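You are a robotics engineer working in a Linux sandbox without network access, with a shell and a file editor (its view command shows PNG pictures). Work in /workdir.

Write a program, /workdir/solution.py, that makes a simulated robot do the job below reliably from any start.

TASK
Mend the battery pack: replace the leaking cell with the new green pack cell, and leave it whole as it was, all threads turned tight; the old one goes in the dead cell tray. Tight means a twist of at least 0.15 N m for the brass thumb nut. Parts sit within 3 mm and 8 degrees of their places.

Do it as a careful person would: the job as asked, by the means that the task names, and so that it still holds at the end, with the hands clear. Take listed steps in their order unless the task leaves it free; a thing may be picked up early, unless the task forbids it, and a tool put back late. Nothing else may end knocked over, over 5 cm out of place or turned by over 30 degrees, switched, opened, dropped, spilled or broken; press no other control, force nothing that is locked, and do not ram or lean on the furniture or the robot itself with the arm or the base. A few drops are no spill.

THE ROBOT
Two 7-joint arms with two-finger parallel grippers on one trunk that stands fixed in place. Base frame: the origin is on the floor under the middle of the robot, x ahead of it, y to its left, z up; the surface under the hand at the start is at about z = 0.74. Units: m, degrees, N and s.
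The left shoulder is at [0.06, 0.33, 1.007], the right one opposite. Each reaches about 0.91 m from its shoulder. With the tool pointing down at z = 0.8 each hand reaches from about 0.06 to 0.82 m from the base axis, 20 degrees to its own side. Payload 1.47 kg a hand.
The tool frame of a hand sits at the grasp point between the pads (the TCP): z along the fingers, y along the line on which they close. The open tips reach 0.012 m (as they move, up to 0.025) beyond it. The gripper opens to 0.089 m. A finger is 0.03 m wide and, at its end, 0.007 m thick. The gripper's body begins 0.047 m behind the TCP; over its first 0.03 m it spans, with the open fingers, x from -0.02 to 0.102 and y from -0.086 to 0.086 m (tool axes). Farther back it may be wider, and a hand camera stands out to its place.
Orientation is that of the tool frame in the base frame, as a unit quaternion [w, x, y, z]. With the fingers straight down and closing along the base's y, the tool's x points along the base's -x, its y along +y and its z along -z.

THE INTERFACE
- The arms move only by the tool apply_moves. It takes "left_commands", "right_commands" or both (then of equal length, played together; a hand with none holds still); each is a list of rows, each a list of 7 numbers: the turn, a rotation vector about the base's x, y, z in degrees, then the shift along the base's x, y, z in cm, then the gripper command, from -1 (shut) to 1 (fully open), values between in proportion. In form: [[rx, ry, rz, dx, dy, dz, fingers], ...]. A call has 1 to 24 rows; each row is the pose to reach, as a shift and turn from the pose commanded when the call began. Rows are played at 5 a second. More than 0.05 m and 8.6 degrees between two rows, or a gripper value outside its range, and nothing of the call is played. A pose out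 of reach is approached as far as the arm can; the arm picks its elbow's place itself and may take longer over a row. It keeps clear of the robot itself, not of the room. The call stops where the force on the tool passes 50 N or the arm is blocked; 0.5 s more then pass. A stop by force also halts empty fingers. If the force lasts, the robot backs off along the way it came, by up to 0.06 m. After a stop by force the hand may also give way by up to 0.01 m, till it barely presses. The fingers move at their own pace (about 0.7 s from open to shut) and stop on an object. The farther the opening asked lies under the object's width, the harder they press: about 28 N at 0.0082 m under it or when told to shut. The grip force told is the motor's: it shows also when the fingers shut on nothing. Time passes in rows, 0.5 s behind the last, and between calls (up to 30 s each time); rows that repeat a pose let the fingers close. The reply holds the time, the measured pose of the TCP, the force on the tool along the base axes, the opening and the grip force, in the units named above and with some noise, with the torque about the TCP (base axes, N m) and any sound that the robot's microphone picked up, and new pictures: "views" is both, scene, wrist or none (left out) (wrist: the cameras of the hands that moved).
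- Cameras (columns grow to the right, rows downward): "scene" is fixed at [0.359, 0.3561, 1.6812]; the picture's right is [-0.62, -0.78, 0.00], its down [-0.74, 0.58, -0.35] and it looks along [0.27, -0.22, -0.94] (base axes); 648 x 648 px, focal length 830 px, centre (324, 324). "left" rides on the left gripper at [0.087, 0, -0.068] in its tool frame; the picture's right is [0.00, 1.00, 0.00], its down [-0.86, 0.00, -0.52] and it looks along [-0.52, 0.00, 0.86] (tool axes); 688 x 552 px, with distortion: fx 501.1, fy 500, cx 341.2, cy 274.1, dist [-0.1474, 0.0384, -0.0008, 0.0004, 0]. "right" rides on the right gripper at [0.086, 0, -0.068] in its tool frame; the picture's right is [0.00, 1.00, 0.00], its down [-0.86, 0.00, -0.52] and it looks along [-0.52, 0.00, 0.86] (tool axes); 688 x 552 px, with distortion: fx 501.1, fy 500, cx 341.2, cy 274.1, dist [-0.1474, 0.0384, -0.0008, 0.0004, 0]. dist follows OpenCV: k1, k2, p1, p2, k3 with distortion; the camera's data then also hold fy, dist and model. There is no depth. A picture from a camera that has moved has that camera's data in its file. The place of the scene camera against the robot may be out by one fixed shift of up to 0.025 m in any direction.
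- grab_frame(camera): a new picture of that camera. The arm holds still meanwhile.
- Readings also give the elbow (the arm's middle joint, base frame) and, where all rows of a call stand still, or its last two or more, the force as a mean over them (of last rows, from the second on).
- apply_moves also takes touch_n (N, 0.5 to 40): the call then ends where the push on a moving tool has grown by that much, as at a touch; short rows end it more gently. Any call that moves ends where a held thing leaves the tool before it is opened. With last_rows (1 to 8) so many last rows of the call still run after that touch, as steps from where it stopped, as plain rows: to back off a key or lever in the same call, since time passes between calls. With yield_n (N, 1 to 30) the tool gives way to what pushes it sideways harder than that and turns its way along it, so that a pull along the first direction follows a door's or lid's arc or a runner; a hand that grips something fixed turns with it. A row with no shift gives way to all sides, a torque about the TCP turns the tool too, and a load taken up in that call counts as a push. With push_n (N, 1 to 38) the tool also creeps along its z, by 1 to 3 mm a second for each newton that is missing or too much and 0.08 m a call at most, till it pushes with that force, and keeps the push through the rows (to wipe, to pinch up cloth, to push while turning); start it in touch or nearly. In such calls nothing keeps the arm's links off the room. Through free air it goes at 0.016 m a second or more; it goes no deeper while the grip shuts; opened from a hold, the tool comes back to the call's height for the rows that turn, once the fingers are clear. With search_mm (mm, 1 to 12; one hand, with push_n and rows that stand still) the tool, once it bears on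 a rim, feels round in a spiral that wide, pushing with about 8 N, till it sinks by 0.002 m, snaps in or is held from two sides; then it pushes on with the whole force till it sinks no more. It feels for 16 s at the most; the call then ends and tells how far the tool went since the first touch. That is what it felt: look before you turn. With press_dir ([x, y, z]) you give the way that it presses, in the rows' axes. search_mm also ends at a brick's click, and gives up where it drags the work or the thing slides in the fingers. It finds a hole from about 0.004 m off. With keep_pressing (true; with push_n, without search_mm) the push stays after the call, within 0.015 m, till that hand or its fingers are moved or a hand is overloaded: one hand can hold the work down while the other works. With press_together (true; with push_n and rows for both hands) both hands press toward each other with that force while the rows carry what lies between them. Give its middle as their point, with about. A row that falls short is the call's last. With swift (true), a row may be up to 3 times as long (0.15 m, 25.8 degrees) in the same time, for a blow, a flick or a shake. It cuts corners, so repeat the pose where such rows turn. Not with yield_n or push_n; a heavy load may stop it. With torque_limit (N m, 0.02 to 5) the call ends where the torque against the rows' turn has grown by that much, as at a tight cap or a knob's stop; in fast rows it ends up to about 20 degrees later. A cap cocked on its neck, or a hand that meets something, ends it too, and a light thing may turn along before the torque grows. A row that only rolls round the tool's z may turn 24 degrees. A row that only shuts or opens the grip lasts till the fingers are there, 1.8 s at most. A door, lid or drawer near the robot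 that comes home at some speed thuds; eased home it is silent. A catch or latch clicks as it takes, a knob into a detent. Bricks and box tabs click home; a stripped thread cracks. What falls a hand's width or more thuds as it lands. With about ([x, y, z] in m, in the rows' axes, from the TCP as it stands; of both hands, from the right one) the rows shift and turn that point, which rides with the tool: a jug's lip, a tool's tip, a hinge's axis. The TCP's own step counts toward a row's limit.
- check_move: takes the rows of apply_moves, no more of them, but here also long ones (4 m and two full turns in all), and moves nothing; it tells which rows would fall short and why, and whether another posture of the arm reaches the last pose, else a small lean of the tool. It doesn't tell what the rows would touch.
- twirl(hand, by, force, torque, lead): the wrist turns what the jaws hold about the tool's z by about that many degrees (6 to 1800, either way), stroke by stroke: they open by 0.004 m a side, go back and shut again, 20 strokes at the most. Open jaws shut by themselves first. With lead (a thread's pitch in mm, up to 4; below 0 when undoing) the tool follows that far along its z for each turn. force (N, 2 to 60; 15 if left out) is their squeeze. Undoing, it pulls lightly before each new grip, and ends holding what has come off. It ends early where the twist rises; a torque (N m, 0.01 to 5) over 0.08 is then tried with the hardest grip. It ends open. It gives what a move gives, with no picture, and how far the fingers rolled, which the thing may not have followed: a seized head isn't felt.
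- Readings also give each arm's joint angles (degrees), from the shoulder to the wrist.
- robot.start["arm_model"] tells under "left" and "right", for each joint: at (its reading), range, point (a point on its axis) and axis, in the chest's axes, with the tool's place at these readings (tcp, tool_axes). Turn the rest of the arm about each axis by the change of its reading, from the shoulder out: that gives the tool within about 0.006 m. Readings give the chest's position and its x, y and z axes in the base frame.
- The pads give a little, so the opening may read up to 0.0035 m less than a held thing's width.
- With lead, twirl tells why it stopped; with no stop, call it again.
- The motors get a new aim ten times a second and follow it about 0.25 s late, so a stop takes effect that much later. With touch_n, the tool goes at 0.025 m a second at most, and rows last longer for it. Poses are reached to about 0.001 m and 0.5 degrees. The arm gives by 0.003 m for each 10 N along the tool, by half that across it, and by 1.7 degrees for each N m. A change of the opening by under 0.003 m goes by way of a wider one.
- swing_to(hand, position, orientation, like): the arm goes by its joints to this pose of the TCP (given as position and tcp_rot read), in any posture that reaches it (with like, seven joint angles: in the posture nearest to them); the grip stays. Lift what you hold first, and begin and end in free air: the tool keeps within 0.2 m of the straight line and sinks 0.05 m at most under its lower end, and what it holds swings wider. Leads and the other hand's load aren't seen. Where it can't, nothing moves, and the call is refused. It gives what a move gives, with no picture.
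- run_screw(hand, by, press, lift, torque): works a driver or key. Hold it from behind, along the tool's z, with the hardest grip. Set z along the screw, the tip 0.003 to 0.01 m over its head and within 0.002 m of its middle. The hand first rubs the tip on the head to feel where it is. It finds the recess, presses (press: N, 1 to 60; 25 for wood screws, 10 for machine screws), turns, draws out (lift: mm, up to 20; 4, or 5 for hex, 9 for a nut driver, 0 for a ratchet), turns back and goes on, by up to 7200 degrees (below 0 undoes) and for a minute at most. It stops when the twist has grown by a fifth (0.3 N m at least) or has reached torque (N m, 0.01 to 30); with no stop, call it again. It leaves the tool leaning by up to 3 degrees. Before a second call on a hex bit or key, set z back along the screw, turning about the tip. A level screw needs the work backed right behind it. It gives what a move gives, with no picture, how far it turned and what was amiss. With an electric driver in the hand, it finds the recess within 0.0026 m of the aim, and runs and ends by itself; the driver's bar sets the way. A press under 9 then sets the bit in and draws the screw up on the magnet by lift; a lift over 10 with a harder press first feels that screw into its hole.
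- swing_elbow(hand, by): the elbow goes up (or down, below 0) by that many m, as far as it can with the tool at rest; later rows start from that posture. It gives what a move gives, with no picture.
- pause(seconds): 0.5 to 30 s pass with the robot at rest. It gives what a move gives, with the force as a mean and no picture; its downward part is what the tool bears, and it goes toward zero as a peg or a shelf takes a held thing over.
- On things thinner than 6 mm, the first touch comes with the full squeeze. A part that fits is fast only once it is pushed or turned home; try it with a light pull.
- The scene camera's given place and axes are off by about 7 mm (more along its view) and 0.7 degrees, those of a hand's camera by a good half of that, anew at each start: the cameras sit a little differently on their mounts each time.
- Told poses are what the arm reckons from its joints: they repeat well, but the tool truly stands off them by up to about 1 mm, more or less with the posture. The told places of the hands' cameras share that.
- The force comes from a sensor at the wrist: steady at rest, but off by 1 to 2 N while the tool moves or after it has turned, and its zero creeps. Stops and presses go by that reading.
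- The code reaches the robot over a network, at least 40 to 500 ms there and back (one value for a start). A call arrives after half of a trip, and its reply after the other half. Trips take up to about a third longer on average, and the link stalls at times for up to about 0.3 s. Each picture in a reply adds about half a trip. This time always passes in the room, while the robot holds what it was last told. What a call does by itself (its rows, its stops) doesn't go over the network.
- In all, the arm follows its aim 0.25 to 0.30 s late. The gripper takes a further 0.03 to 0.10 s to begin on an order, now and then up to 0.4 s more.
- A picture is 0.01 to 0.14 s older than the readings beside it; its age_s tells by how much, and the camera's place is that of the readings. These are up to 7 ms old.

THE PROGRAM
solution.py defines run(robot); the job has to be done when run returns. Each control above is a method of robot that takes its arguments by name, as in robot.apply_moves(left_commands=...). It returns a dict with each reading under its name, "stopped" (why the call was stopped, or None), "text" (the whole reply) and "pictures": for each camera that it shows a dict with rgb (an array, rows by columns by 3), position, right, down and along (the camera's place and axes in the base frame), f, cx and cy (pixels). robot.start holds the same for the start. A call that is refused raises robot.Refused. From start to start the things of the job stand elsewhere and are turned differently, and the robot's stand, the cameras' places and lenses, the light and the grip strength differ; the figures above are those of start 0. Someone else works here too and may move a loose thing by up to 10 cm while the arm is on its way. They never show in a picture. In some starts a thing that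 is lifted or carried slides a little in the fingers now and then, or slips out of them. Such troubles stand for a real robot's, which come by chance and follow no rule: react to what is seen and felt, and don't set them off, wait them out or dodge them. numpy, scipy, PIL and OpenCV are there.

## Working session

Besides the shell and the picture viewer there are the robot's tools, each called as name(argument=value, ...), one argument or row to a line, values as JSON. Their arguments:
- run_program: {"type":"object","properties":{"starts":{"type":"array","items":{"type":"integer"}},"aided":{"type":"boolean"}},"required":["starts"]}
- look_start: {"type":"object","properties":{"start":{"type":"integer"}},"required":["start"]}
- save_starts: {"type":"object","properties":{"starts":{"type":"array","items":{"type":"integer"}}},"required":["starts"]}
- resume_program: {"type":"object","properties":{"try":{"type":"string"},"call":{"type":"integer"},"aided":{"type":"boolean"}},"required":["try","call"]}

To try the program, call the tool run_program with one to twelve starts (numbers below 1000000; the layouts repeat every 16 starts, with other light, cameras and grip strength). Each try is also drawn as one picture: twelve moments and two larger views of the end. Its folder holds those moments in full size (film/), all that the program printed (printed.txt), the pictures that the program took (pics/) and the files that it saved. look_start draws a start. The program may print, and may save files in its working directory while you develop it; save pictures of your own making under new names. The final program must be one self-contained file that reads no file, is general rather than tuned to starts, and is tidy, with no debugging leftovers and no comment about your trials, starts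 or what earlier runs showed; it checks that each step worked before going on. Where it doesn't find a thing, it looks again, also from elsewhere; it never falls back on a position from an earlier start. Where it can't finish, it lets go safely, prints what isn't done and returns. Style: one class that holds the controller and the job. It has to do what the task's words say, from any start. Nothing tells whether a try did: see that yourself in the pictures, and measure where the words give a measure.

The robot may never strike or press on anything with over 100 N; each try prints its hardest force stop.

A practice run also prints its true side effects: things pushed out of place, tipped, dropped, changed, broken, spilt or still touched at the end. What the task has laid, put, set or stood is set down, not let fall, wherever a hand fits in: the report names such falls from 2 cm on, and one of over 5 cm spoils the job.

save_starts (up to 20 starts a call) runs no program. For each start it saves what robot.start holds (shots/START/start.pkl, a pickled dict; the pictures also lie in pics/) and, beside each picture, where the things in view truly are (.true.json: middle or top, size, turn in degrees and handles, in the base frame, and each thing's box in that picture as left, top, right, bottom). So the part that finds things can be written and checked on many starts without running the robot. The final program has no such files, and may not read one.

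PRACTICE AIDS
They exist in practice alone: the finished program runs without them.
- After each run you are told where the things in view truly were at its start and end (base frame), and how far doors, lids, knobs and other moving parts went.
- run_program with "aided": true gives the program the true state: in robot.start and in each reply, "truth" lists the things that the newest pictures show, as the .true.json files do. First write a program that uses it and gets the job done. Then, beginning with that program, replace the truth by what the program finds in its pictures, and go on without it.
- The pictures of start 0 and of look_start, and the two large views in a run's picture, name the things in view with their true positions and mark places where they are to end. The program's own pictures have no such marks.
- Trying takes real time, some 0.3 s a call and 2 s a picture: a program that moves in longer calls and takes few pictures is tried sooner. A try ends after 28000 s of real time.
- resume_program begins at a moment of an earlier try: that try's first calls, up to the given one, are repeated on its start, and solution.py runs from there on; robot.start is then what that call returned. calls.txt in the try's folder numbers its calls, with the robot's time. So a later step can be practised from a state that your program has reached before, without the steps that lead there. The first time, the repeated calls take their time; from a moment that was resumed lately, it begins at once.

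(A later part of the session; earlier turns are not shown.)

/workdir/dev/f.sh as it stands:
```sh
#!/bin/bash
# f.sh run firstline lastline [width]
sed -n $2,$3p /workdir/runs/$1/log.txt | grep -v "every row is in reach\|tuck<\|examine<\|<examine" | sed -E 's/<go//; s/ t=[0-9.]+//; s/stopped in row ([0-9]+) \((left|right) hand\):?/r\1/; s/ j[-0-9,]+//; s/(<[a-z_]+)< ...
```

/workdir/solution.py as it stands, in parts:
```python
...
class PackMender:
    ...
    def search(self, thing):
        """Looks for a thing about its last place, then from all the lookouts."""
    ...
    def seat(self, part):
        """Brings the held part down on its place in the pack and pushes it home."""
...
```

View /workdir/tmp/v.png

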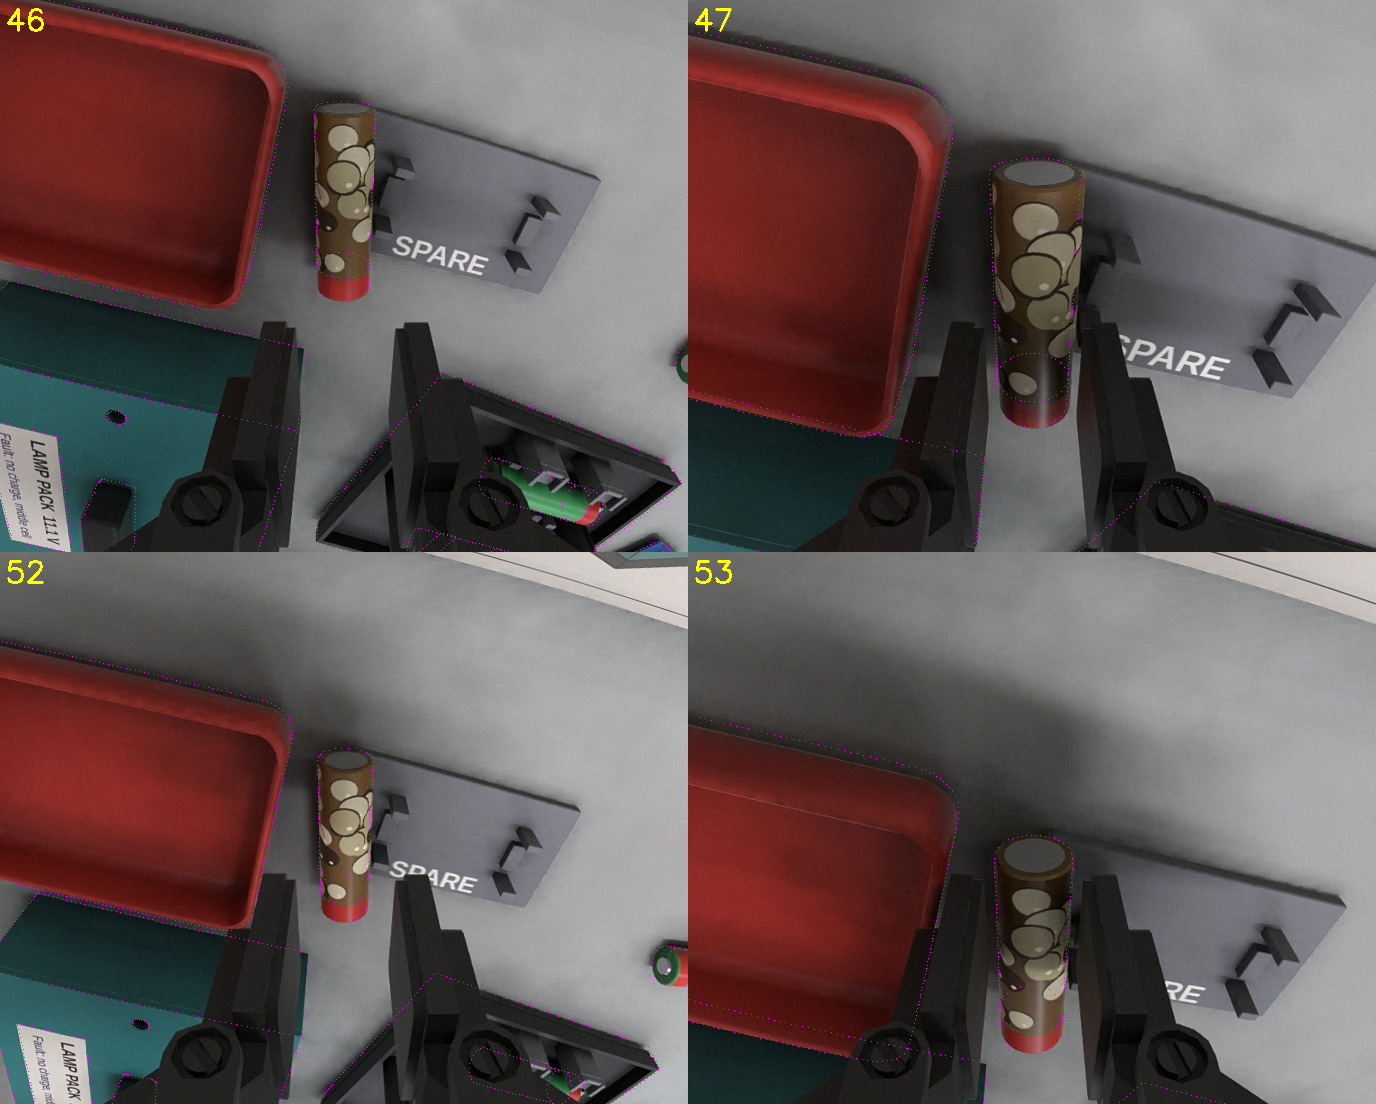

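```bash
cd /workdir && grep -n "INJECT\|TROUBLE\|== " runs/025_start2/log.txt | cut -c1-150; n=$(grep -n INJECT runs/025_start2/log.txt | tail -1 | cut -d: -f1); dev/f.sh 025_start2 $n $((n+70)) 200
```

```text
1:== STEP 0 look the table over call 0 t=0.0
106:== STEP 1 draw the pack near call 46 t=74.4
107:== STEP 2 take off the thumb nut call 46 t=74.4
189:== STEP 3 take off the thumb nut call 121 t=216.0
269:== STEP 4 take off the cover call 194 t=354.0
308:== STEP 5 take off the board call 226 t=402.8
359:== STEP 6 take off the clamp bar call 268 t=468.7
402:== STEP 7 take off the clamp bar call 303 t=519.4
429:INJECT clamp bar [0.4596 0.2192 0.9722 | -8.2 -0.5 -0.2]
432:TROUBLE the clamp bar slipped out of the fingers
449:== STEP 8 find the leaking cell call 340 t=577.8
463:== STEP 9 put the leaking cell in the tray call 343 t=583.2
501:INJECT leaking cell [0.4628 0.2340 0.8689 | 78.1 -0.1 -0.0]
504:TROUBLE the leaking cell slipped out of the fingers
535:TROUBLE something is in the way of the leaking cell
566:TROUBLE something is in the way of the leaking cell
596:TROUBLE something is in the way of the leaking cell
627:TROUBLE something is in the way of the leaking cell
657:TROUBLE something is in the way of the leaking cell
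687:TROUBLE something is in the way of the leaking cell
719:TROUBLE something is in the way of the leaking cell
720:== STEP 10 let go call 543 t=923.3
723:== END 928.0 cpu 85.776697925
INJECT leaking cell [0.4628 0.2340 0.8689 | 78.1 -0.1 -0.0]
376 move<travel [9] l[0.5315 0.3332 0.9015 | -124.6 9.4 -0.1] F[-0.7, 0.3, -0.2] T0.01 w0.0224 sw52
377 move<travel [3] l[0.5314 0.3332 0.9016 | -124.6 9.4 0.0] F[-0.2, 0.1, -0.1] T0.01 w0.0 sw52
TROUBLE the leaking cell slipped out of the fingers
378 fingers<recover [2] l[0.5314 0.3332 0.9015 | -124.6 9.4 0.0] F[-0.1, 0.2, 0.2] T0.02 w0.004 sw52
379 move<recover [2] l[0.5319 0.3333 0.9109 | -124.6 9.4 0.0] F[-0.3, 0.1, 0.0] T0.01 w0.004 sw52
380 fingers<in_tray [2] l[0.5318 0.3332 0.9108 | -124.6 9.4 0.0] F[-0.1, 0.1, -0.2] T0.02 w0.0601 sw52
381 move<travel [6] l[0.6100 0.4465 0.8910 | -150.2 19.7 -0.0] F[-0.4, 0.4, -0.1] T0.03 w0.0601 sw42
382 VIEW 42 in_tray<discard
   fit dead cell tray(table) v[42] [0.6080 0.4469 0.7406 | 90.4 0.0 0.0] sup 0.97 seen 0.90 d [0.0020 0.0001 0.0000 | 0.4 0.0 0.0]
   share 0.00
   locate leaking cell v[43, 44, 45] [0.6160 0.3617 0.7538 | -165.2 0.1 0.0] 20 ['0.84/0.91/146'] [([0.61, 0.36, 0.754], 15.0, 79)]
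392 fingers<reach_for [2] l[0.5452 0.3208 0.9405 | 120.2 -0.0 0.2] F[0.0, 0.1, 0.0] T0.01 w0.022 sw22 cpu5.3
   chose [0.5953 0.3563 0.7759 | -165.2 0.1 0.0] [-0.0053 -0.0068 -0.007  -0.0085]
394 move<travel [12] l[0.5951 0.3559 0.8697 | -165.4 0.0 -0.3] F[-0.1, 0.0, 0.2] T0.02 w0.022 sw43
395 move<travel [2] l[0.5952 0.3573 0.8557 | -165.4 0.1 0.2] F[0.0, 0.1, -0.1] T0.03 w0.022 sw44
396 move<travel [4, 8] l[0.5954 0.3557 0.8407 | -164.9 0.1 0.2] F[0.2, 0.1, 0.1] T0.0 w0.022 sw44
397 VIEW 46 look<reach_for
   fit leaking cell(table) v[46] [0.6111 0.3604 0.7447 | -165.1 0.3 0.0] sup 0.73 seen 1.00 d [0.0002 0.0001 0.0001 | 0.1 0.2 -0.0]
399 move<creep [14, 2.5] l[0.5956 0.3562 0.7836 | -164.9 0.2 -0.3] F[-0.1, 0.1, 0.9] T0.0 w0.022 sw31 STOP r13
400 move<creep [3, 2.5] l[0.5955 0.3561 0.7836 | -165.1 0.2 -0.3] F[-0.5, 0.0, 0.8] T0.0 w0.022 sw31 STOP r2 
401 VIEW 47 look<reach_for
   fit leaking cell(table) v[47] [0.6112 0.3596 0.7451 | -165.0 0.7 0.0] sup 0.45 seen 0.86 d [0.0001 0.0008 0.0004 | 0.1 0.4 -0.0]
TROUBLE something is in the way of the leaking cell
402 move<recover [14] l[0.5949 0.3562 0.9110 | -164.9 0.3 -0.2] F[0.1, 0.2, 0.1] T0.0 w0.022 sw27
403 fingers<in_tray [2] l[0.5949 0.3562 0.9109 | -164.9 0.3 -0.2] F[-0.2, 0.3, 0.0] T0.0 w0.0601 sw27
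405 move<travel [5] l[0.6100 0.4475 0.8910 | -165.1 20.0 0.1] F[-0.2, -0.2, 0.1] T0.04 w0.0601 sw49
406 VIEW 48 in_tray<discard
   fit dead cell tray(table) v[48] [0.6079 0.4470 0.7406 | 90.4 0.0 0.0] sup 0.68 seen 0.86 d [0.0001 0.0000 0.0000 | 0.0 0.0 0.0]
   share 0.00
   locate leaking cell v[49, 50, 51] [0.6162 0.3616 0.7537 | -165.1 -0.1 0.0] 20 ['0.80/1.00/138'] [([0.61, 0.36, 0.754], 15.0, 79)]
414 fingers<reach_for [2] l[0.6066 0.3795 0.9413 | -75.0 0.1 0.2] F[0.0, 0.2, 0.2] T-0.05 w0.022 sw54 cpu4.1
   chose [0.6275 0.3646 0.7758 | -165.1 -0.1 0.0] [-0.0095 -0.0101 -0.0108 -0.0113]
417 move<travel [14] l[0.6271 0.3640 0.8704 | -165.2 -0.2 -0.3] F[-0.2, 0.3, 0.1] T0.0 w0.022 sw31
418 move<travel [2] l[0.6271 0.3654 0.8550 | -165.1 0.2 0.1] F[0.0, 0.3, 0.0] T0.0 w0.022 sw31
419 move<travel [4, 8] l[0.6280 0.3648 0.8412 | -165.1 -0.2 0.1] F[0.1, 0.2, 0.2] T0.0 w0.022 sw31
420 VIEW 52 look<reach_for
   fit leaking cell(table) v[52] [0.6111 0.3600 0.7445 | -165.1 0.2 -0.0] sup 0.80 seen 1.00 d [0.0005 0.0003 0.0000 | 0.0 0.3 0.0]
421 move<settle [2] l[0.6267 0.3633 0.8406 | -165.1 0.2 0.1] F[-0.2, 0.2, -0.1] T0.0 w0.022 sw31
422 move<settle [2] l[0.6270 0.3642 0.8413 | -164.9 0.3 -0.4] F[0.1, -0.1, -0.1] T0.0 w0.022 sw32
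423 move<creep [15, 2.5] l[0.6267 0.3643 0.7833 | -164.9 0.2 0.1] F[0.2, 0.6, 1.0] T0.0 w0.022 sw32 STOP r14
424 move<creep [3, 2.5] l[0.6266 0.3642 0.7834 | -164.9 0.2 0.1] F[-0.1, 0.4, 1.0] T-0.01 w0.022 sw32 STOP r2 
425 VIEW 53 look<reach_for
   fit leaking cell(table) v[53] [0.6112 0.3597 0.7446 | -165.2 0.2 -0.0] sup 0.50 seen 1.00 d [-0.0000 0.0003 0.0001 | -0.2 -0.1 0.0]
TROUBLE something is in the way of the leaking cell
426 move<recover [14] l[0.6271 0.3649 0.9099 | -164.9 0.2 0.0] F[-0.2, 0.0, 0.0] T0.0 w0.022 sw30
427 fingers<in_tray [2] l[0.6271 0.3649 0.9099 | -164.9 0.2 0.0] F[-0.3, 0.2, -0.1] T0.0 w0.0601 sw30
429 move<travel [4] l[0.6097 0.4475 0.8916 | -165.5 19.9 -0.3] F[0.1, -0.3, 0.0] T0.04 w0.0601 sw51
430 VIEW 54 in_tray<discard
```

```bash
cd /workdir && grep -n "INJECT\|TROUBLE\|== " runs/025_start14/log.txt | cut -c1-150; dev/f.sh 025_start14 755 776 190
```

```text
1:== STEP 0 look the table over call 0 t=0.0
102:== STEP 1 draw the pack near call 46 t=75.2
103:== STEP 2 take off the thumb nut call 46 t=75.2
172:INJECT thumb nut [0.4676 0.2459 0.8342 | 150.1 0.0 -0.1]
175:TROUBLE the thumb nut slipped out of the fingers
220:== STEP 3 take off the thumb nut call 148 t=263.8
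303:== STEP 4 take off the cover call 224 t=408.7
339:== STEP 5 take off the board call 253 t=456.0
381:== STEP 6 take off the clamp bar call 286 t=508.4
419:== STEP 7 take off the clamp bar call 316 t=551.0
456:== STEP 8 find the leaking cell call 345 t=596.5
471:== STEP 9 put the leaking cell in the tray call 349 t=601.6
524:== STEP 10 fit the new cell call 392 t=671.6
567:TROUBLE the new cell does not sit in its place
648:INJECT new cell [0.6801 0.2132 0.8388 | 89.8 -0.2 0.0]
651:TROUBLE the new cell slipped out of the fingers
703:TROUBLE the new cell does not sit in its place
775:TROUBLE something is in the way of the new cell
869:== STEP 11 fit the clamp bar call 670 t=1119.8
880:TROUBLE the clamp bar is not where it was
927:== STEP 12 fit the clamp bar call 714 t=1191.2
967:== STEP 13 fit the board call 744 t=1238.2
1006:== STEP 14 fit the cover call 773 t=1284.8
1047:== STEP 15 tighten the thumb nut call 805 t=1335.8
1112:INJECT thumb nut [0.4684 0.2398 0.8126 | -165.4 -0.1 -0.0]
1115:TROUBLE the thumb nut slipped out of the fingers
1208:== STEP 16 tighten the thumb nut call 932 t=1629.3
1228:INJECT thumb nut [0.5813 0.2403 0.8722 | -120.1 0.1 0.3]
1231:TROUBLE the thumb nut slipped out of the fingers
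1254:TROUBLE the thumb nut is not where it was
1294:TROUBLE the left hand fell short of its goal
1431:TROUBLE the thumb nut does not go into its place
1598:== STEP 17 tighten the thumb nut call 1226 t=2278.8
1632:== STEP 18 push the pack back call 1250 t=2321.6
1657:== STEP 19 draw the hands back call 1270 t=2349.2
1659:== END 2350.7 cpu 205.103913545
578 move<travel [2] l[0.6810 0.2104 0.8367 | -90.2 -10.1 -0.2] F[-0.2, 0.0, -0.3] T0.0 w0.026 sw30
579 VIEW 73 look<reach_for
   fit new cell(table) v[73] [0.6823 0.2073 0.7404 | 88.5 0.0 -0.0] sup 0.56 seen 1.00 d [0.0015 -0.0013 -0.0002 | -1.5 0.0 0.0]
580 move<settle [2] l[0.6823 0.2116 0.8366 | -91.2 -10.1 -0.2] F[0.0, -0.1, -0.4] T0.02 w0.026 sw30
581 move<creep [15, 2.5] l[0.6814 0.2113 0.7775 | -91.3 -10.1 0.2] F[-0.1, 0.0, -0.2] T-0.01 w0.026 sw30 STOP r15
582 move<creep [3, 2.5] l[0.6812 0.2109 0.7775 | -91.3 -10.1 0.2] F[0.0, -0.2, 0.0] T0.0 w0.026 sw29 STOP r2 
583 VIEW 74 look<reach_for
   fit new cell(table) v[74] [0.6850 0.2138 0.7402 | 88.4 -1.2 0.0] sup 0.48 seen 0.81 d [0.0065 -0.0025 -0.0002 | -0.1 -1.3 0.0]
584 move<reach_for [4] l[0.6816 0.2107 0.8431 | -91.3 -10.1 0.2] F[0.2, -0.3, 0.0] T0.01 w0.026 sw29
585 move<travel [2] l[0.6813 0.2108 0.8697 | -91.2 -10.1 0.3] F[0.2, -0.1, 0.0] T0.0 w0.026 sw28
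586 move<travel [2] l[0.6853 0.2174 0.8708 | -91.8 -8.8 -0.1] F[0.0, -0.1, 0.0] T0.0 w0.026 sw29
587 move<travel [2] l[0.6856 0.2173 0.8579 | -91.8 -8.8 -0.1] F[0.3, -0.2, 0.0] T0.0 w0.026 sw29
588 move<travel [6, 8] l[0.6849 0.2178 0.8358 | -91.3 -8.9 -0.1] F[-0.2, 0.1, 0.1] T0.0 w0.026 sw29
589 VIEW 75 look<reach_for
   fit new cell(table) v[75] [0.6848 0.2154 0.7401 | 88.4 -0.4 0.0] sup 0.85 seen 1.00 d [0.0016 0.0003 -0.0001 | -0.0 0.9 -0.0]
590 move<settle [2] l[0.6850 0.2189 0.8363 | -91.8 -9.5 -0.1] F[0.0, 0.0, 0.1] T-0.02 w0.026 sw29
591 move<creep [15, 2.5] l[0.6845 0.2193 0.7775 | -91.6 -9.4 -0.0] F[0.3, -0.1, 0.3] T-0.02 w0.026 sw30 STOP r15
592 move<creep [3, 2.5] l[0.6849 0.2189 0.7775 | -91.6 -9.4 -0.0] F[-0.4, 0.0, 0.3] T0.01 w0.026 sw29 STOP r2 
593 VIEW 76 look<reach_for
   fit new cell(table) v[76] [0.6845 0.2150 0.7403 | 88.4 0.2 0.0] sup 0.49 seen 1.00 d [-0.0004 0.0003 0.0002 | -0.0 0.5 -0.0]
TROUBLE something is in the way of the new cell
594 move<recover [15] l[0.6843 0.2199 0.9109 | -91.6 -9.4 0.1] F[-0.1, 0.0, -0.2] T0.01 w0.026 sw28
```

```bash
cd /workdir && dev/f.sh 025_start14 1047 1112 170 | grep -v VIEW
```

```text
== STEP 15 tighten the thumb nut call 805
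806 fingers<reach_for [2] l[0.4248 0.1958 0.8664 | -133.8 -0.4 0.1] F[-0.3, 0.0, -0.1] T0.01 w0.04 sw30
   chose [0.5610 0.2010 0.7686 | -150.0 0.0 0.0] [0.0234 0.0147 0.0146 0.0138]
808 move<travel [6] l[0.5616 0.2007 0.8702 | -150.1 0.3 -0.1] F[-0.4, 0.1, 0.3] T-0.01 w0.04 sw29
809 move<travel [2] l[0.5612 0.2010 0.8553 | -150.0 0.1 0.0] F[-0.1, 0.0, 0.0] T0.0 w0.04 sw29
810 move<travel [6, 8] l[0.5610 0.2006 0.8333 | -150.1 0.3 -0.1] F[0.0, -0.1, 0.2] T0.01 w0.04 sw31
   fit thumb nut(table) v[109] [0.5610 0.1995 0.7406 | 150.2 0.0 0.0] sup 0.92 seen 1.00 d [-0.0007 0.0013 0.0000 | 0.2 0.0 0.0]
812 move<settle [2] l[0.5610 0.1996 0.8344 | -149.7 -0.6 0.1] F[0.0, -0.2, -0.1] T0.01 w0.04 sw30
813 move<settle [2] l[0.5608 0.1993 0.8336 | -150.1 0.3 -0.1] F[0.1, 0.0, -0.1] T0.01 w0.04 sw30
814 move<creep [15, 2.5] l[0.5615 0.1999 0.7679 | -149.6 0.1 0.0] F[-0.2, 0.0, 0.1] T-0.01 w0.04 sw32
   fit thumb nut(table) v[110] [0.5603 0.1994 0.7406 | 150.6 0.0 0.0] sup 0.55 seen 1.00 d [0.0005 0.0004 -0.0000 | 0.4 0.0 0.0]
816 move<settle [2] l[0.5598 0.1990 0.7692 | -149.6 0.1 0.0] F[0.1, -0.1, 0.1] T-0.02 w0.04 sw32
817 move<settle [2] l[0.5602 0.1999 0.7684 | -149.1 -0.6 0.1] F[0.0, 0.0, 0.0] T-0.02 w0.04 sw32
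818 move<settle [2] l[0.5602 0.1993 0.7684 | -149.1 0.1 0.0] F[-0.1, -0.1, 0.2] T-0.01 w0.04 sw32
819 load<grip pause[0.5] l[0.5603 0.1994 0.7683 | -149.1 0.1 0.0] F[0.0, -0.1, 0.2] T-0.01 w0.04 sw32
820 fingers<grip [2] l[0.5603 0.1994 0.7683 | -149.6 0.1 0.0] F[-0.2, 0.0, 0.0] T-0.01 w0.024 sw32
821 feel<pick_up [17, 20] l[0.5601 0.1992 0.7883 | -149.6 0.1 0.0] F[0.0, -0.1, -0.5] T-0.01 w0.024 sw31
822 load<pick_up pause[0.5] l[0.5601 0.1993 0.7881 | -149.6 0.1 0.0] F[-0.2, 0.0, -0.6] T0.0 w0.024 sw31
823 move<pick_up [2] l[0.5605 0.1996 0.7988 | -149.6 0.1 0.0] F[0.0, 0.1, -0.6] T0.01 w0.024 sw31
824 move<travel [7] l[0.5604 0.1991 0.8704 | -149.6 0.1 0.0] F[-0.2, -0.1, -0.7] T0.0 w0.024 sw30
826 move<travel [9] l[0.4690 0.2412 0.8704 | -164.8 0.3 0.0] F[0.0, 0.2, -0.7] T0.0 w0.024 sw33
   gauge thumb nut v111 [-0.0008 0.0002 -0.0274 | -0.0 -0.8 0.0] d[-0.8  0.2  0.3] sup 0.60 score 17/16
   fit pack(table) v[111] [0.4260 0.1955 0.7406 | -133.9 0.0 0.0] sup 0.75 seen 0.58 d [-0.0007 0.0005 0.0000 | -0.2 0.0 0.0]
   fit studs(pack) v[111] [0.4250 0.1958 0.7406 | -133.9 0.0 0.0] sup 0.97 seen 0.47 d [0.0005 -0.0010 0.0000 | 0.0 0.0 0.0]
828 move<settle [2] l[0.4687 0.2428 0.8623 | -164.9 0.7 -0.0] F[0.1, 0.2, -0.6] T0.01 w0.024 sw33 cpu1.0
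829 move<settle [2] l[0.4685 0.2408 0.8620 | -165.5 0.7 -0.0] F[0.3, 0.1, -0.5] T0.0 w0.024 sw33
830 move<settle [2] l[0.4683 0.2421 0.8618 | -164.9 0.7 -0.0] F[0.1, 0.2, -0.5] T0.0 w0.024 sw33
831 move<creep [5, 2.5] l[0.4676 0.2417 0.8447 | -165.4 0.7 -0.0] F[-0.1, -0.1, -0.2] T0.01 w0.024 sw32
   gauge thumb nut v112 [-0.0006 0.0004 -0.0273 | -0.0 -0.7 0.0] d[0.1 0.2 0. ] sup 0.60 score 17/16
   fit pack(table) v[112] [0.4245 0.1955 0.7406 | -134.0 0.0 0.0] sup 0.72 seen 0.51 d [0.0005 -0.0002 0.0000 | -0.0 0.0 0.0]
   fit studs(pack) v[112] [0.4244 0.1955 0.7406 | -134.0 0.0 0.0] sup 0.72 seen 0.24 d [0.0001 -0.0000 0.0000 | 0.0 0.0 0.0]
833 feel<seat [16, 2.5] l[0.4677 0.2423 0.8387 | -165.4 0.7 -0.0] F[0.1, -0.1, -0.3] T-0.01 w0.024 sw32 cpu1.1 STOP r7 
834 move<seat [4] l[0.4676 0.2421 0.8619 | -165.4 0.7 -0.0] F[0.1, 0.1, -0.4] T-0.01 w0.024 sw32
835 move<travel [2] l[0.4675 0.2421 0.8618 | -165.4 0.7 -0.0] F[0.0, 0.0, -0.5] T-0.01 w0.024 sw32
   gauge thumb nut v113 [-0.0012 0.0006 -0.0274 | -0.0 -0.5 0.0] d[-0.6  0.2 -0.1] sup 0.67 score 21/19
   fit pack(table) v[113] [0.4247 0.1954 0.7406 | -134.1 0.0 0.0] sup 0.70 seen 0.56 d [-0.0002 0.0003 0.0000 | -0.2 0.0 0.0]
   fit studs(pack) v[113] [0.4248 0.1955 0.7406 | -134.1 0.0 0.0] sup 1.00 seen 0.46 d [-0.0001 -0.0000 0.0000 | 0.0 0.0 0.0]
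837 move<creep [5, 2.5] l[0.4676 0.2414 0.8437 | -165.4 0.7 -0.0] F[0.1, 0.0, -0.1] T-0.01 w0.024 sw32 cpu1.0
   gauge thumb nut v114 [-0.0014 0.0007 -0.0271 | 0.0 -0.6 0.0] d[-0.2  0.   0.3] sup 0.74 score 25/20
   fit pack(table) v[114] [0.4248 0.1956 0.7406 | -134.1 0.0 0.0] sup 0.71 seen 0.51 d [0.0000 -0.0000 0.0000 | 0.0 0.0 0.0]
   fit studs(pack) v[114] [0.4246 0.1954 0.7406 | -134.1 0.0 0.0] sup 0.64 seen 0.21 d [0.0002 -0.0001 0.0000 | 0.0 0.0 0.0]
839 feel<seat [16, 2.5] l[0.4679 0.2419 0.8378 | -165.4 0.7 -0.0] F[0.1, 0.8, -0.4] T0.0 w0.024 sw31 cpu1.1 STOP r7 
840 move<seat [4] l[0.4682 0.2408 0.8622 | -165.4 0.7 -0.0] F[-0.2, 0.1, -0.6] T0.0 w0.024 sw32
841 move<travel [2] l[0.4663 0.2410 0.8618 | -165.4 0.7 -0.0] F[0.0, 0.1, -0.5] T0.01 w0.024 sw32
   gauge thumb nut v115 [-0.0008 0.0008 -0.0269 | 0.0 -0.7 0.0] d[0.6 0.1 0.3] sup 0.60 score 17/20
   fit pack(table) v[115] [0.4244 0.1953 0.7406 | -134.2 0.0 0.0] sup 0.71 seen 0.56 d [0.0002 0.0000 0.0000 | -0.0 0.0 0.0]
   fit studs(pack) v[115] [0.4246 0.1954 0.7406 | -134.2 0.0 0.0] sup 1.00 seen 0.46 d [-0.0002 0.0000 0.0000 | 0.0 0.0 0.0]
843 move<creep [5, 2.5] l[0.4664 0.2401 0.8435 | -165.4 0.7 -0.0] F[0.1, 0.1, -0.1] T0.0 w0.024 sw31 cpu1.1
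   gauge thumb nut v116 [-0.0007 0.0008 -0.0274 | 0.0 -0.8 0.0] d[ 0.2  0.  -0.6] sup 0.68 score 22/19
   fit pack(table) v[116] [0.4247 0.1955 0.7406 | -134.1 0.0 0.0] sup 0.69 seen 0.52 d [-0.0002 0.0000 0.0000 | 0.0 0.0 0.0]
   fit studs(pack) v[116] [0.4245 0.1954 0.7406 | -134.1 0.0 0.0] sup 0.68 seen 0.24 d [0.0002 -0.0001 0.0000 | 0.0 0.0 0.0]
845 move<settle [2] l[0.4675 0.2411 0.8445 | -165.4 0.7 -0.0] F[0.0, 0.1, -0.2] T0.0 w0.024 sw31 cpu1.2
846 move<settle [2] l[0.4663 0.2413 0.8433 | -165.4 0.7 -0.0] F[0.0, 0.0, -0.3] T0.0 w0.024 sw31
847 move<settle [2] l[0.4673 0.2401 0.8442 | -165.4 0.7 -0.0] F[-0.1, 0.0, -0.4] T0.0 w0.024 sw31
848 feel<seat [16, 2.5] l[0.4672 0.2403 0.8400 | -165.4 0.7 -0.0] F[0.1, 0.5, 0.3] T0.0 w0.024 sw31 STOP r6 
INJECT thumb nut [0.4684 0.2398 0.8126 | -165.4 -0.1 -0.0]
```

```bash
cd /workdir && dev/f.sh 025_start14 1113 1207 170 | grep -v "VIEW\|twirl\|roll<\|settle" | cut -c1-150
```

```text
849 move<seat [3] l[0.4673 0.2399 0.8621 | -165.3 0.7 -0.0] F[0.1, 0.0, 0.1] T0.0 w0.028 sw32
850 move<seat [3] l[0.4673 0.2397 0.8621 | -165.4 0.7 -0.0] F[0.1, -0.1, 0.0] T0.01 w0.0 sw32
TROUBLE the thumb nut slipped out of the fingers
851 fingers<recover [2] l[0.4673 0.2397 0.8621 | -165.4 0.7 -0.0] F[0.1, 0.0, 0.0] T-0.01 w0.004 sw32
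852 move<recover [6] l[0.4670 0.2401 0.9106 | -165.3 0.9 0.0] F[0.0, 0.1, 0.1] T0.0 w0.004 sw34
853 fingers<search [2] l[0.4670 0.2401 0.9105 | -165.3 0.8 -0.0] F[0.1, -0.2, 0.2] T0.0 w0.06 sw34
   locate thumb nut v[117, 118, 119] [0.4698 0.2415 0.8171 | -98.7 -0.3 -0.0] 40 ['0.91/1.00/68'] [([0.469, 0.242, 0.814], 131.0, 0), ([0.58, 0.241, 0
863 fingers<reach_for [2] l[0.4628 0.2587 0.9405 | -75.0 -0.1 -0.1] F[0.2, 0.1, 0.4] T-0.04 w0.036 sw37 cpu13.8
   chose [0.4691 0.2413 0.8356 | -75.4 0.0 0.0] [0.015  0.0149 0.0149 0.0149]
865 move<travel [3] l[0.4694 0.2411 0.9008 | -75.5 -0.1 -0.2] F[-0.1, 0.2, 0.4] T-0.03 w0.036 sw34
   fit pack(table) v[120] [0.4246 0.1955 0.7406 | -134.0 0.0 0.0] sup 0.79 seen 0.89 d [-0.0001 -0.0000 0.0000 | 0.2 0.0 0.0]
867 move<creep [15, 2.5] l[0.4689 0.2416 0.8357 | -75.1 0.2 0.4] F[-0.1, -0.2, -0.1] T-0.01 w0.036 sw32
   fit pack(table) v[121] [0.4249 0.1953 0.7406 | -134.0 0.0 0.0] sup 0.67 seen 0.56 d [-0.0000 0.0004 0.0000 | 0.0 0.0 0.0]
921 fingers<screw [2] l[0.4700 0.2468 0.8335 | -89.8 0.3 0.0] F[0.7, 0.1, -0.4] T0.0 w0.0364 sw64
923 move<screw [3] l[0.4701 0.2466 0.8741 | -89.8 0.2 0.1] F[0.6, 0.0, -0.7] T-0.01 w0.0364 sw29
924 fingers<search [2] l[0.4701 0.2466 0.8741 | -89.8 0.2 0.1] F[0.7, 0.1, -0.5] T-0.01 w0.0604 sw29
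   fit pack(table) v[122] [0.4290 0.2000 0.7406 | 45.6 0.0 0.0] sup 0.60 seen 0.99 d [-0.0062 -0.0003 -0.0000 | 179.6 0.0 0.0]
   fit pack(table) v[122] [0.4282 0.1830 0.7406 | 135.6 0.0 0.0] sup 0.38 seen 0.98 d [0.0066 0.0109 -0.0000 | -90.4 0.0 0.0]
   fit pack(table) v[122] [0.4265 0.2003 0.7406 | -134.4 0.0 0.0] sup 0.83 seen 0.99 d [-0.0047 -0.0024 -0.0000 | -0.4 0.0 0.0]
   fit pack(table) v[122] [0.4276 0.1805 0.7406 | -44.4 0.0 0.0] sup 0.35 seen 0.98 d [0.0088 0.0122 -0.0000 | 89.6 0.0 0.0]
   chose [0.4713 0.2461 0.8306 | -75.7 0.0 0.0] [0.015  0.0149 0.0149 0.0149]
928 move<travel [5] l[0.4716 0.2456 0.8704 | -75.3 -0.0 -0.3] F[0.6, 0.1, -0.9] T-0.01 w0.0604 sw31
929 move<touch_top [2] l[0.4710 0.2469 0.8550 | -75.3 -0.1 -0.1] F[0.6, 0.1, -0.3] T-0.01 w0.0604 sw31
930 fingers<touch_top [2] l[0.4710 0.2470 0.8547 | -75.6 -0.0 0.3] F[0.6, 0.2, -0.4] T-0.01 w0.0 sw31
931 feel<touch_top [19, 2.5] l[0.4712 0.2469 0.8412 | -75.6 -0.0 0.3] F[-0.1, -0.2, 0.5] T0.01 w0.0 sw30 STOP r14
932 move<touch_top [4] l[0.4717 0.2460 0.8624 | -75.0 0.0 -0.2] F[0.1, -0.3, 0.0] T0.0 w0.0 sw31
   top of thumb nut: -1.30 mm
```

```bash
cd /workdir && dev/f.sh 025_start14 1280 1535 170 | grep  "feel<seat\|gauge\|TROUBLE\|fit studs\|gap of\|chose\|locate" | cut -c1-150; dev/f.sh 025_start14 1284 1294 200
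```

```text
   gauge thumb nut v134 [0.0046 0.0003 -0.0160 | -0.0 17.3 180.0] d[ 0.5  0.3 -0.1] sup 0.75 score 28/26
   chose [0.3239 0.3015 0.7692 | -150.0 55.0 0.0] [0.0171 0.0121 0.012  0.0115]
TROUBLE the left hand fell short of its goal
   gauge thumb nut v135 [0.0046 0.0003 -0.0160 | -0.0 17.3 180.0] d[0. 0. 0.] sup 0.23 score -5/2
   chose [0.5707 0.1814 0.7692 | -90.0 55.0 0.0] [0.0169 0.0125 0.0124 0.0119]
   gauge thumb nut v136 [0.0041 0.0008 -0.0160 | -0.0 17.2 179.9] d[-0.4  0.5  0. ] sup 0.64 score 21/21
   locate thumb nut v[137, 138, 139] [0.5711 0.1804 0.7501 | 140.1 0.2 1.0] 40 ['0.84/1.00/56'] [([0.47, 0.247, 0.809], 103.0, 0), ([0.57, 0.181, 0.74
   chose [0.5710 0.1802 0.7686 | 170.1 0.0 0.0] [0.03   0.0299 0.0259 0.0252]
   gauge thumb nut v142 [0.0013 0.0002 -0.0286 | -0.0 -1.2 -0.0] d[ 1.2  0.2 -0.2] sup 0.44 score 8/12
   fit studs(pack) v[142] [0.4261 0.1997 0.7406 | -134.3 0.0 0.0] sup 1.00 seen 0.46 d [0.0005 0.0003 0.0000 | 0.0 0.0 0.0]
   gauge thumb nut v143 [0.0014 0.0004 -0.0287 | -0.0 -1.5 -0.0] d[ 0.1  0.2 -0.2] sup 0.52 score 12/8
   fit studs(pack) v[143] [0.4258 0.1997 0.7406 | -134.4 0.0 0.0] sup 0.64 seen 0.20 d [-0.0000 0.0001 0.0000 | 0.0 0.0 0.0]
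1057 feel<seat [16, 2.5] l[0.3824 0.1540 0.8405 | -165.1 1.3 -0.1] F[-0.4, 0.3, -0.4] T-0.01 w0.0236 sw32 STOP r6 
   gauge thumb nut v144 [0.0008 0.0005 -0.0280 | -0.0 -1.6 -0.0] d[-0.6  0.1  0.7] sup 0.60 score 17/14
   fit studs(pack) v[144] [0.4260 0.1998 0.7406 | -134.3 0.0 0.0] sup 1.00 seen 0.44 d [0.0000 -0.0001 -0.0000 | 0.0 0.0 0.0]
   gauge thumb nut v145 [0.0006 0.0006 -0.0281 | -0.0 -1.5 -0.0] d[-0.2  0.1 -0.1] sup 0.57 score 15/13
   fit studs(pack) v[145] [0.4263 0.1998 0.7406 | -134.4 0.0 0.0] sup 0.56 seen 0.19 d [-0.0003 0.0002 0.0000 | 0.0 0.0 0.0]
1063 feel<seat [16, 2.5] l[0.3810 0.1541 0.8396 | -165.1 1.7 0.1] F[-0.6, -0.1, 0.2] T0.0 w0.0236 sw32 STOP r7 
   gauge thumb nut v146 [-0.0001 0.0007 -0.0275 | -0.0 -0.6 -0.0] d[-0.7  0.1  0.6] sup 0.61 score 17/11
   fit studs(pack) v[146] [0.4262 0.1995 0.7406 | -134.4 0.0 0.0] sup 1.00 seen 0.44 d [0.0002 -0.0001 0.0000 | 0.0 0.0 0.0]
   gauge thumb nut v147 [0.0000 0.0008 -0.0277 | -0.0 -0.8 -0.0] d[ 0.2  0.1 -0.2] sup 0.63 score 19/16
   fit studs(pack) v[147] [0.4262 0.1996 0.7406 | -134.4 0.0 0.0] sup 0.72 seen 0.21 d [-0.0001 0.0000 0.0000 | 0.0 0.0 0.0]
1070 feel<seat [16, 2.5] l[0.3799 0.1532 0.8406 | -165.1 0.3 0.2] F[0.3, 0.4, -0.1] T0.01 w0.0236 sw32 STOP r5 
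   gauge thumb nut v148 [-0.0000 0.0009 -0.0276 | -0.0 -0.9 -0.0] d[-0.   0.1  0.1] sup 0.61 score 18/17
   fit studs(pack) v[148] [0.4262 0.1994 0.7406 | -134.4 0.0 0.0] sup 1.00 seen 0.44 d [0.0001 -0.0000 -0.0000 | 0.0 0.0 0.0]
   gauge thumb nut v149 [-0.0003 0.0009 -0.0274 | -0.0 -0.9 -0.0] d[-0.3 -0.   0.3] sup 0.63 score 19/14
   fit studs(pack) v[149] [0.4260 0.2000 0.7406 | -134.3 0.0 0.0] sup 0.56 seen 0.17 d [0.0001 -0.0000 0.0000 | 0.0 0.0 0.0]
1079 feel<seat [16, 2.5] l[0.3811 0.1554 0.8389 | -164.9 0.8 -0.2] F[-0.2, 0.0, -0.1] T-0.01 w0.0236 sw33 STOP r6 
   gauge thumb nut v150 [-0.0004 0.0009 -0.0272 | -0.0 -0.7 -0.0] d[-0.1  0.   0.1] sup 0.63 score 19/13
   fit studs(pack) v[150] [0.4259 0.1998 0.7406 | -134.4 0.0 0.0] sup 0.97 seen 0.44 d [-0.0000 -0.0000 0.0000 | 0.0 0.0 0.0]
   gauge thumb nut v151 [-0.0006 0.0010 -0.0272 | -0.0 -1.0 0.0] d[-0.2  0.1  0. ] sup 0.61 score 17/14
   fit studs(pack) v[151] [0.4262 0.1997 0.7406 | -134.3 0.0 0.0] sup 0.60 seen 0.18 d [-0.0001 0.0001 0.0000 | 0.0 0.0 0.0]
1086 feel<seat [16, 2.5] l[0.3818 0.1540 0.8397 | -165.1 0.7 -0.1] F[0.0, 0.0, -0.4] T0.01 w0.0236 sw33 STOP r5 
   gauge thumb nut v152 [-0.0009 0.0010 -0.0271 | -0.0 -0.8 0.0] d[-0.2 -0.   0.1] sup 0.59 score 16/13
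   fit studs(pack) v[152] [0.4261 0.1997 0.7406 | -134.4 0.0 0.0] sup 1.00 seen 0.44 d [0.0001 -0.0000 0.0000 | 0.0 0.0 0.0]
   gauge thumb nut v153 [-0.0005 0.0010 -0.0272 | -0.0 -0.8 0.0] d[ 0.3 -0.  -0.2] sup 0.62 score 18/17
   fit studs(pack) v[153] [0.4260 0.1997 0.7406 | -134.3 0.0 0.0] sup 0.80 seen 0.24 d [0.0001 -0.0001 0.0000 | 0.0 0.0 0.0]
1094 feel<seat [16, 2.5] l[0.3802 0.1550 0.8388 | -164.5 0.6 0.2] F[0.2, -0.2, -0.8] T0.01 w0.0236 sw33 STOP r6 
TROUBLE the thumb nut does not go into its place
   gauge thumb nut v154 [-0.0002 0.0009 -0.0271 | -0.0 -0.7 0.0] d[ 0.3 -0.1  0.1] sup 0.71 score 23/22
   chose [0.3407 0.2700 0.7677 | -45.0 0.7 0.0] [0.036 0.036 0.036 0.036]
   gauge thumb nut v155 [0.0016 0.0008 -0.0268 | -0.0 -2.1 0.0] d[ 1.8 -0.2  0.4] sup 0.51 score 8/9
   locate thumb nut v[156, 157, 158] [0.3413 0.2699 0.7501 | 14.0 -0.1 -1.0] 40 ['0.88/1.00/61'] [([0.47, 0.247, 0.809], 103.0, 0), ([0.34, 0.271, 0.7
   chose [0.3414 0.2698 0.7686 | -76.0 0.0 0.0] [0.0296 0.0146 0.0143 0.0141]
   gauge thumb nut v161 [0.0001 0.0002 -0.0280 | -0.0 -1.1 -0.0] d[-0.2  0.2 -0.3] sup 0.47 score 10/9
   fit studs(pack) v[161] [0.4258 0.1998 0.7406 | -134.5 0.0 0.0] sup 0.97 seen 0.46 d [-0.0001 0.0000 -0.0000 | 0.0 0.0 0.0]
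   gauge thumb nut v162 [-0.0003 0.0004 -0.0279 | 0.0 -1.0 -0.0] d[-0.4  0.2  0.1] sup 0.61 score 18/14
   fit studs(pack) v[162] [0.4260 0.1999 0.7406 | -134.5 0.0 0.0] sup 0.64 seen 0.19 d [0.0000 0.0001 -0.0000 | 0.0 0.0 0.0]
1147 feel<seat [16, 2.5] l[0.3802 0.1543 0.8390 | -164.9 1.2 -0.1] F[-0.1, -0.1, -0.1] T0.0 w0.0236 sw25 STOP r7 
   gauge thumb nut v163 [-0.0004 0.0005 -0.0277 | 0.0 -0.9 -0.0] d[-0.1  0.1  0.1] sup 0.61 score 17/13
   fit studs(pack) v[163] [0.4259 0.1998 0.7406 | -134.5 0.0 0.0] sup 1.00 seen 0.44 d [-0.0000 -0.0001 0.0000 | 0.0 0.0 0.0]
   gauge thumb nut v164 [-0.0004 0.0007 -0.0279 | 0.0 -1.0 -0.0] d[-0.   0.2 -0.2] sup 0.64 score 19/16
   fit studs(pack) v[164] [0.4262 0.1997 0.7406 | -134.5 0.0 0.0] sup 0.64 seen 0.19 d [0.0000 0.0000 0.0000 | 0.0 0.0 0.0]
1154 feel<seat [16, 2.5] l[0.3808 0.1542 0.8397 | -165.4 1.2 -0.3] F[-0.4, 0.1, 0.0] T-0.01 w0.0236 sw26 STOP r6 
   gauge thumb nut v165 [-0.0006 0.0007 -0.0273 | 0.0 -0.9 -0.0] d[-0.2  0.   0.6] sup 0.59 score 16/13
   fit studs(pack) v[165] [0.4257 0.1997 0.7406 | -134.4 0.0 0.0] sup 1.00 seen 0.44 d [0.0002 -0.0001 0.0000 | 0.0 0.0 0.0]
   gauge thumb nut v166 [-0.0006 0.0008 -0.0273 | 0.0 -0.6 -0.0] d[-0.   0.1 -0.1] sup 0.59 score 16/17
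   fit studs(pack) v[166] [0.4258 0.1997 0.7406 | -134.5 0.0 0.0] sup 0.72 seen 0.21 d [-0.0003 0.0001 -0.0000 | 0.0 0.0 0.0]
1162 feel<seat [16, 2.5] l[0.3786 0.1537 0.8348 | -164.9 1.0 0.0] F[1.3, 0.2, -3.1] T-0.02 w0.0236 sw26 STOP r9 
   gap of thumb nut: 4.88 mm
   chose [0.3810 0.1541 0.8355 | 164.8 0.0 0.0] [0.015  0.0149 0.0149 0.0149]
   gauge thumb nut v134 [0.0046 0.0003 -0.0160 | -0.0 17.3 180.0] d[ 0.5  0.3 -0.1] sup 0.75 score 28/26
   chose [0.3239 0.3015 0.7692 | -150.0 55.0 0.0] [0.0171 0.0121 0.012  0.0115]
996 move<travel [9] l[0.6878 0.0437 0.9004 | -67.9 -20.1 -0.4] F[-0.1, 0.0, -0.5] T0.01 w0.0224 sw33
998 move<travel [24] l[0.4151 0.2368 0.9010 | -129.4 35.8 -0.1] F[0.2, -0.7, -0.4] T0.12 w0.0224 sw47
1000 move<travel [9] l[0.3441 0.2871 0.9004 | -145.0 50.5 0.3] F[0.0, -0.4, -0.6] T0.14 w0.0224 sw66
1002 move<travel [3] l[0.3441 0.2867 0.9004 | -144.9 50.4 0.4] F[0.1, -0.3, -0.5] T0.13 w0.0224 sw66
TROUBLE the left hand fell short of its goal
```

```bash
cd /workdir && ls runs | tr '\n' ' '; echo; grep -l "search_mm" runs/*/solution.py | head; cat > dev/nutseat.py <<'E'
import re,sys,glob
for f in sorted(glob.glob('/workdir/runs/0%s*/log.txt'%sys.argv[1])):
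    out=[];nut=False;z=None;zs=None
    for l in open(f):
        if l.startswith('== STEP'):
            nut='tighten' in l
            if nut: out.append('|')
        if not nut: continue
        m=re.search(r'gauge thumb nut v\d+ \[(\S+) (\S+) (\S+)',l)
        if m: z=float(m[3])
        m=re.search(r'fit pack\(table\) v\[\d+\] \[(\S+) (\S+) (\S+)',l)
        if m: zs=float(m[3])
        m=re.search(r'feel<seat.*l\[(\S+) (\S+) (\S+).*F\[(\S+), (\S+), (\S+)\]',l)
        if m and z: out.append('%.1f'%((float(m[3])+z-zs-0.062)*1000)+('(%s,%s,%s)'%(m[4],m[5],m[6]) if len(sys.argv)>2 else ''))
        if 'TROUBLE' in l: out.append('T')
    print(f.split('/')[3],' '.join(out))
E
python dev/nutseat.py 2
```

```text
002_start0 003_start0 004_start0 005_start0 006_start0 007_start0 008_start0 009_start0 010_start0 011_start0 012_start0 013_start1 013_start2 013_start3 013_start4 014_start0 015_start0 016_start0 017_start0 018_start0 019_start0 020_start0 021_start0 021_start1 021_start10 021_start11 021_start2 021_start3 021_start4 021_start5 021_start6 021_start7 021_start8 021_start9 022_start0 022_start3 023_start0 023_start10 023_start3 023_start6 024_start0 024_start1 024_start10 024_start12 024_start13 024_start14 024_start15 024_start2 024_start4 024_start5 024_start7 024_start8 025_start14 025_start2 
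021_start0 
021_start1 
021_start10 
021_start11 
021_start2 
021_start3 
021_start4 
021_start5 
021_start6 
021_start7 
021_start8 
021_start9 
022_start0 
022_start3 
023_start0 
023_start10 
023_start3 
023_start6 |
024_start0 
024_start1 
024_start10 | 8.8 8.8 8.8 9.9 10.4 5.3 | 9.9 9.8 9.5 9.9 10.2 5.2 |
024_start12 | 8.8 9.1 9.8 9.9 9.7 4.2 | 9.7 8.7 9.4 9.8 10.1 7.3 |
024_start13 | 9.4 9.3 9.2 10.1 10.4 4.7 | 9.9 10.0 9.0 10.1 10.7 5.2 |
024_start14 
024_start15 | 5.1 | 9.0 9.6 9.2 10.4 10.1 4.3 |
024_start2 | T 8.6 T T T T T T 10.2 9.4 10.0 6.0 | T T 9.7 5.0 |
024_start4 | 9.8 9.1 9.9 9.2 10.8 5.3 | 9.1 9.4 9.7 9.9 9.8 4.2 |
024_start5 
024_start7 | 8.9 8.9 10.2 10.2 9.9 4.1 | 9.7 9.7 9.1 10.0 9.9 4.9 |
024_start8 | 9.3 9.1 9.4 9.9 9.5 8.0 T 8.8 8.8 9.3 9.7 9.6 4.1 | 8.3 8.3 8.4 8.7 8.4 7.5 |
025_start14 | 8.8 8.1 10.0 T | T T T 9.2 8.9 10.3 8.9 9.9 9.0 T 8.5 9.2 4.9 |
025_start2 
```

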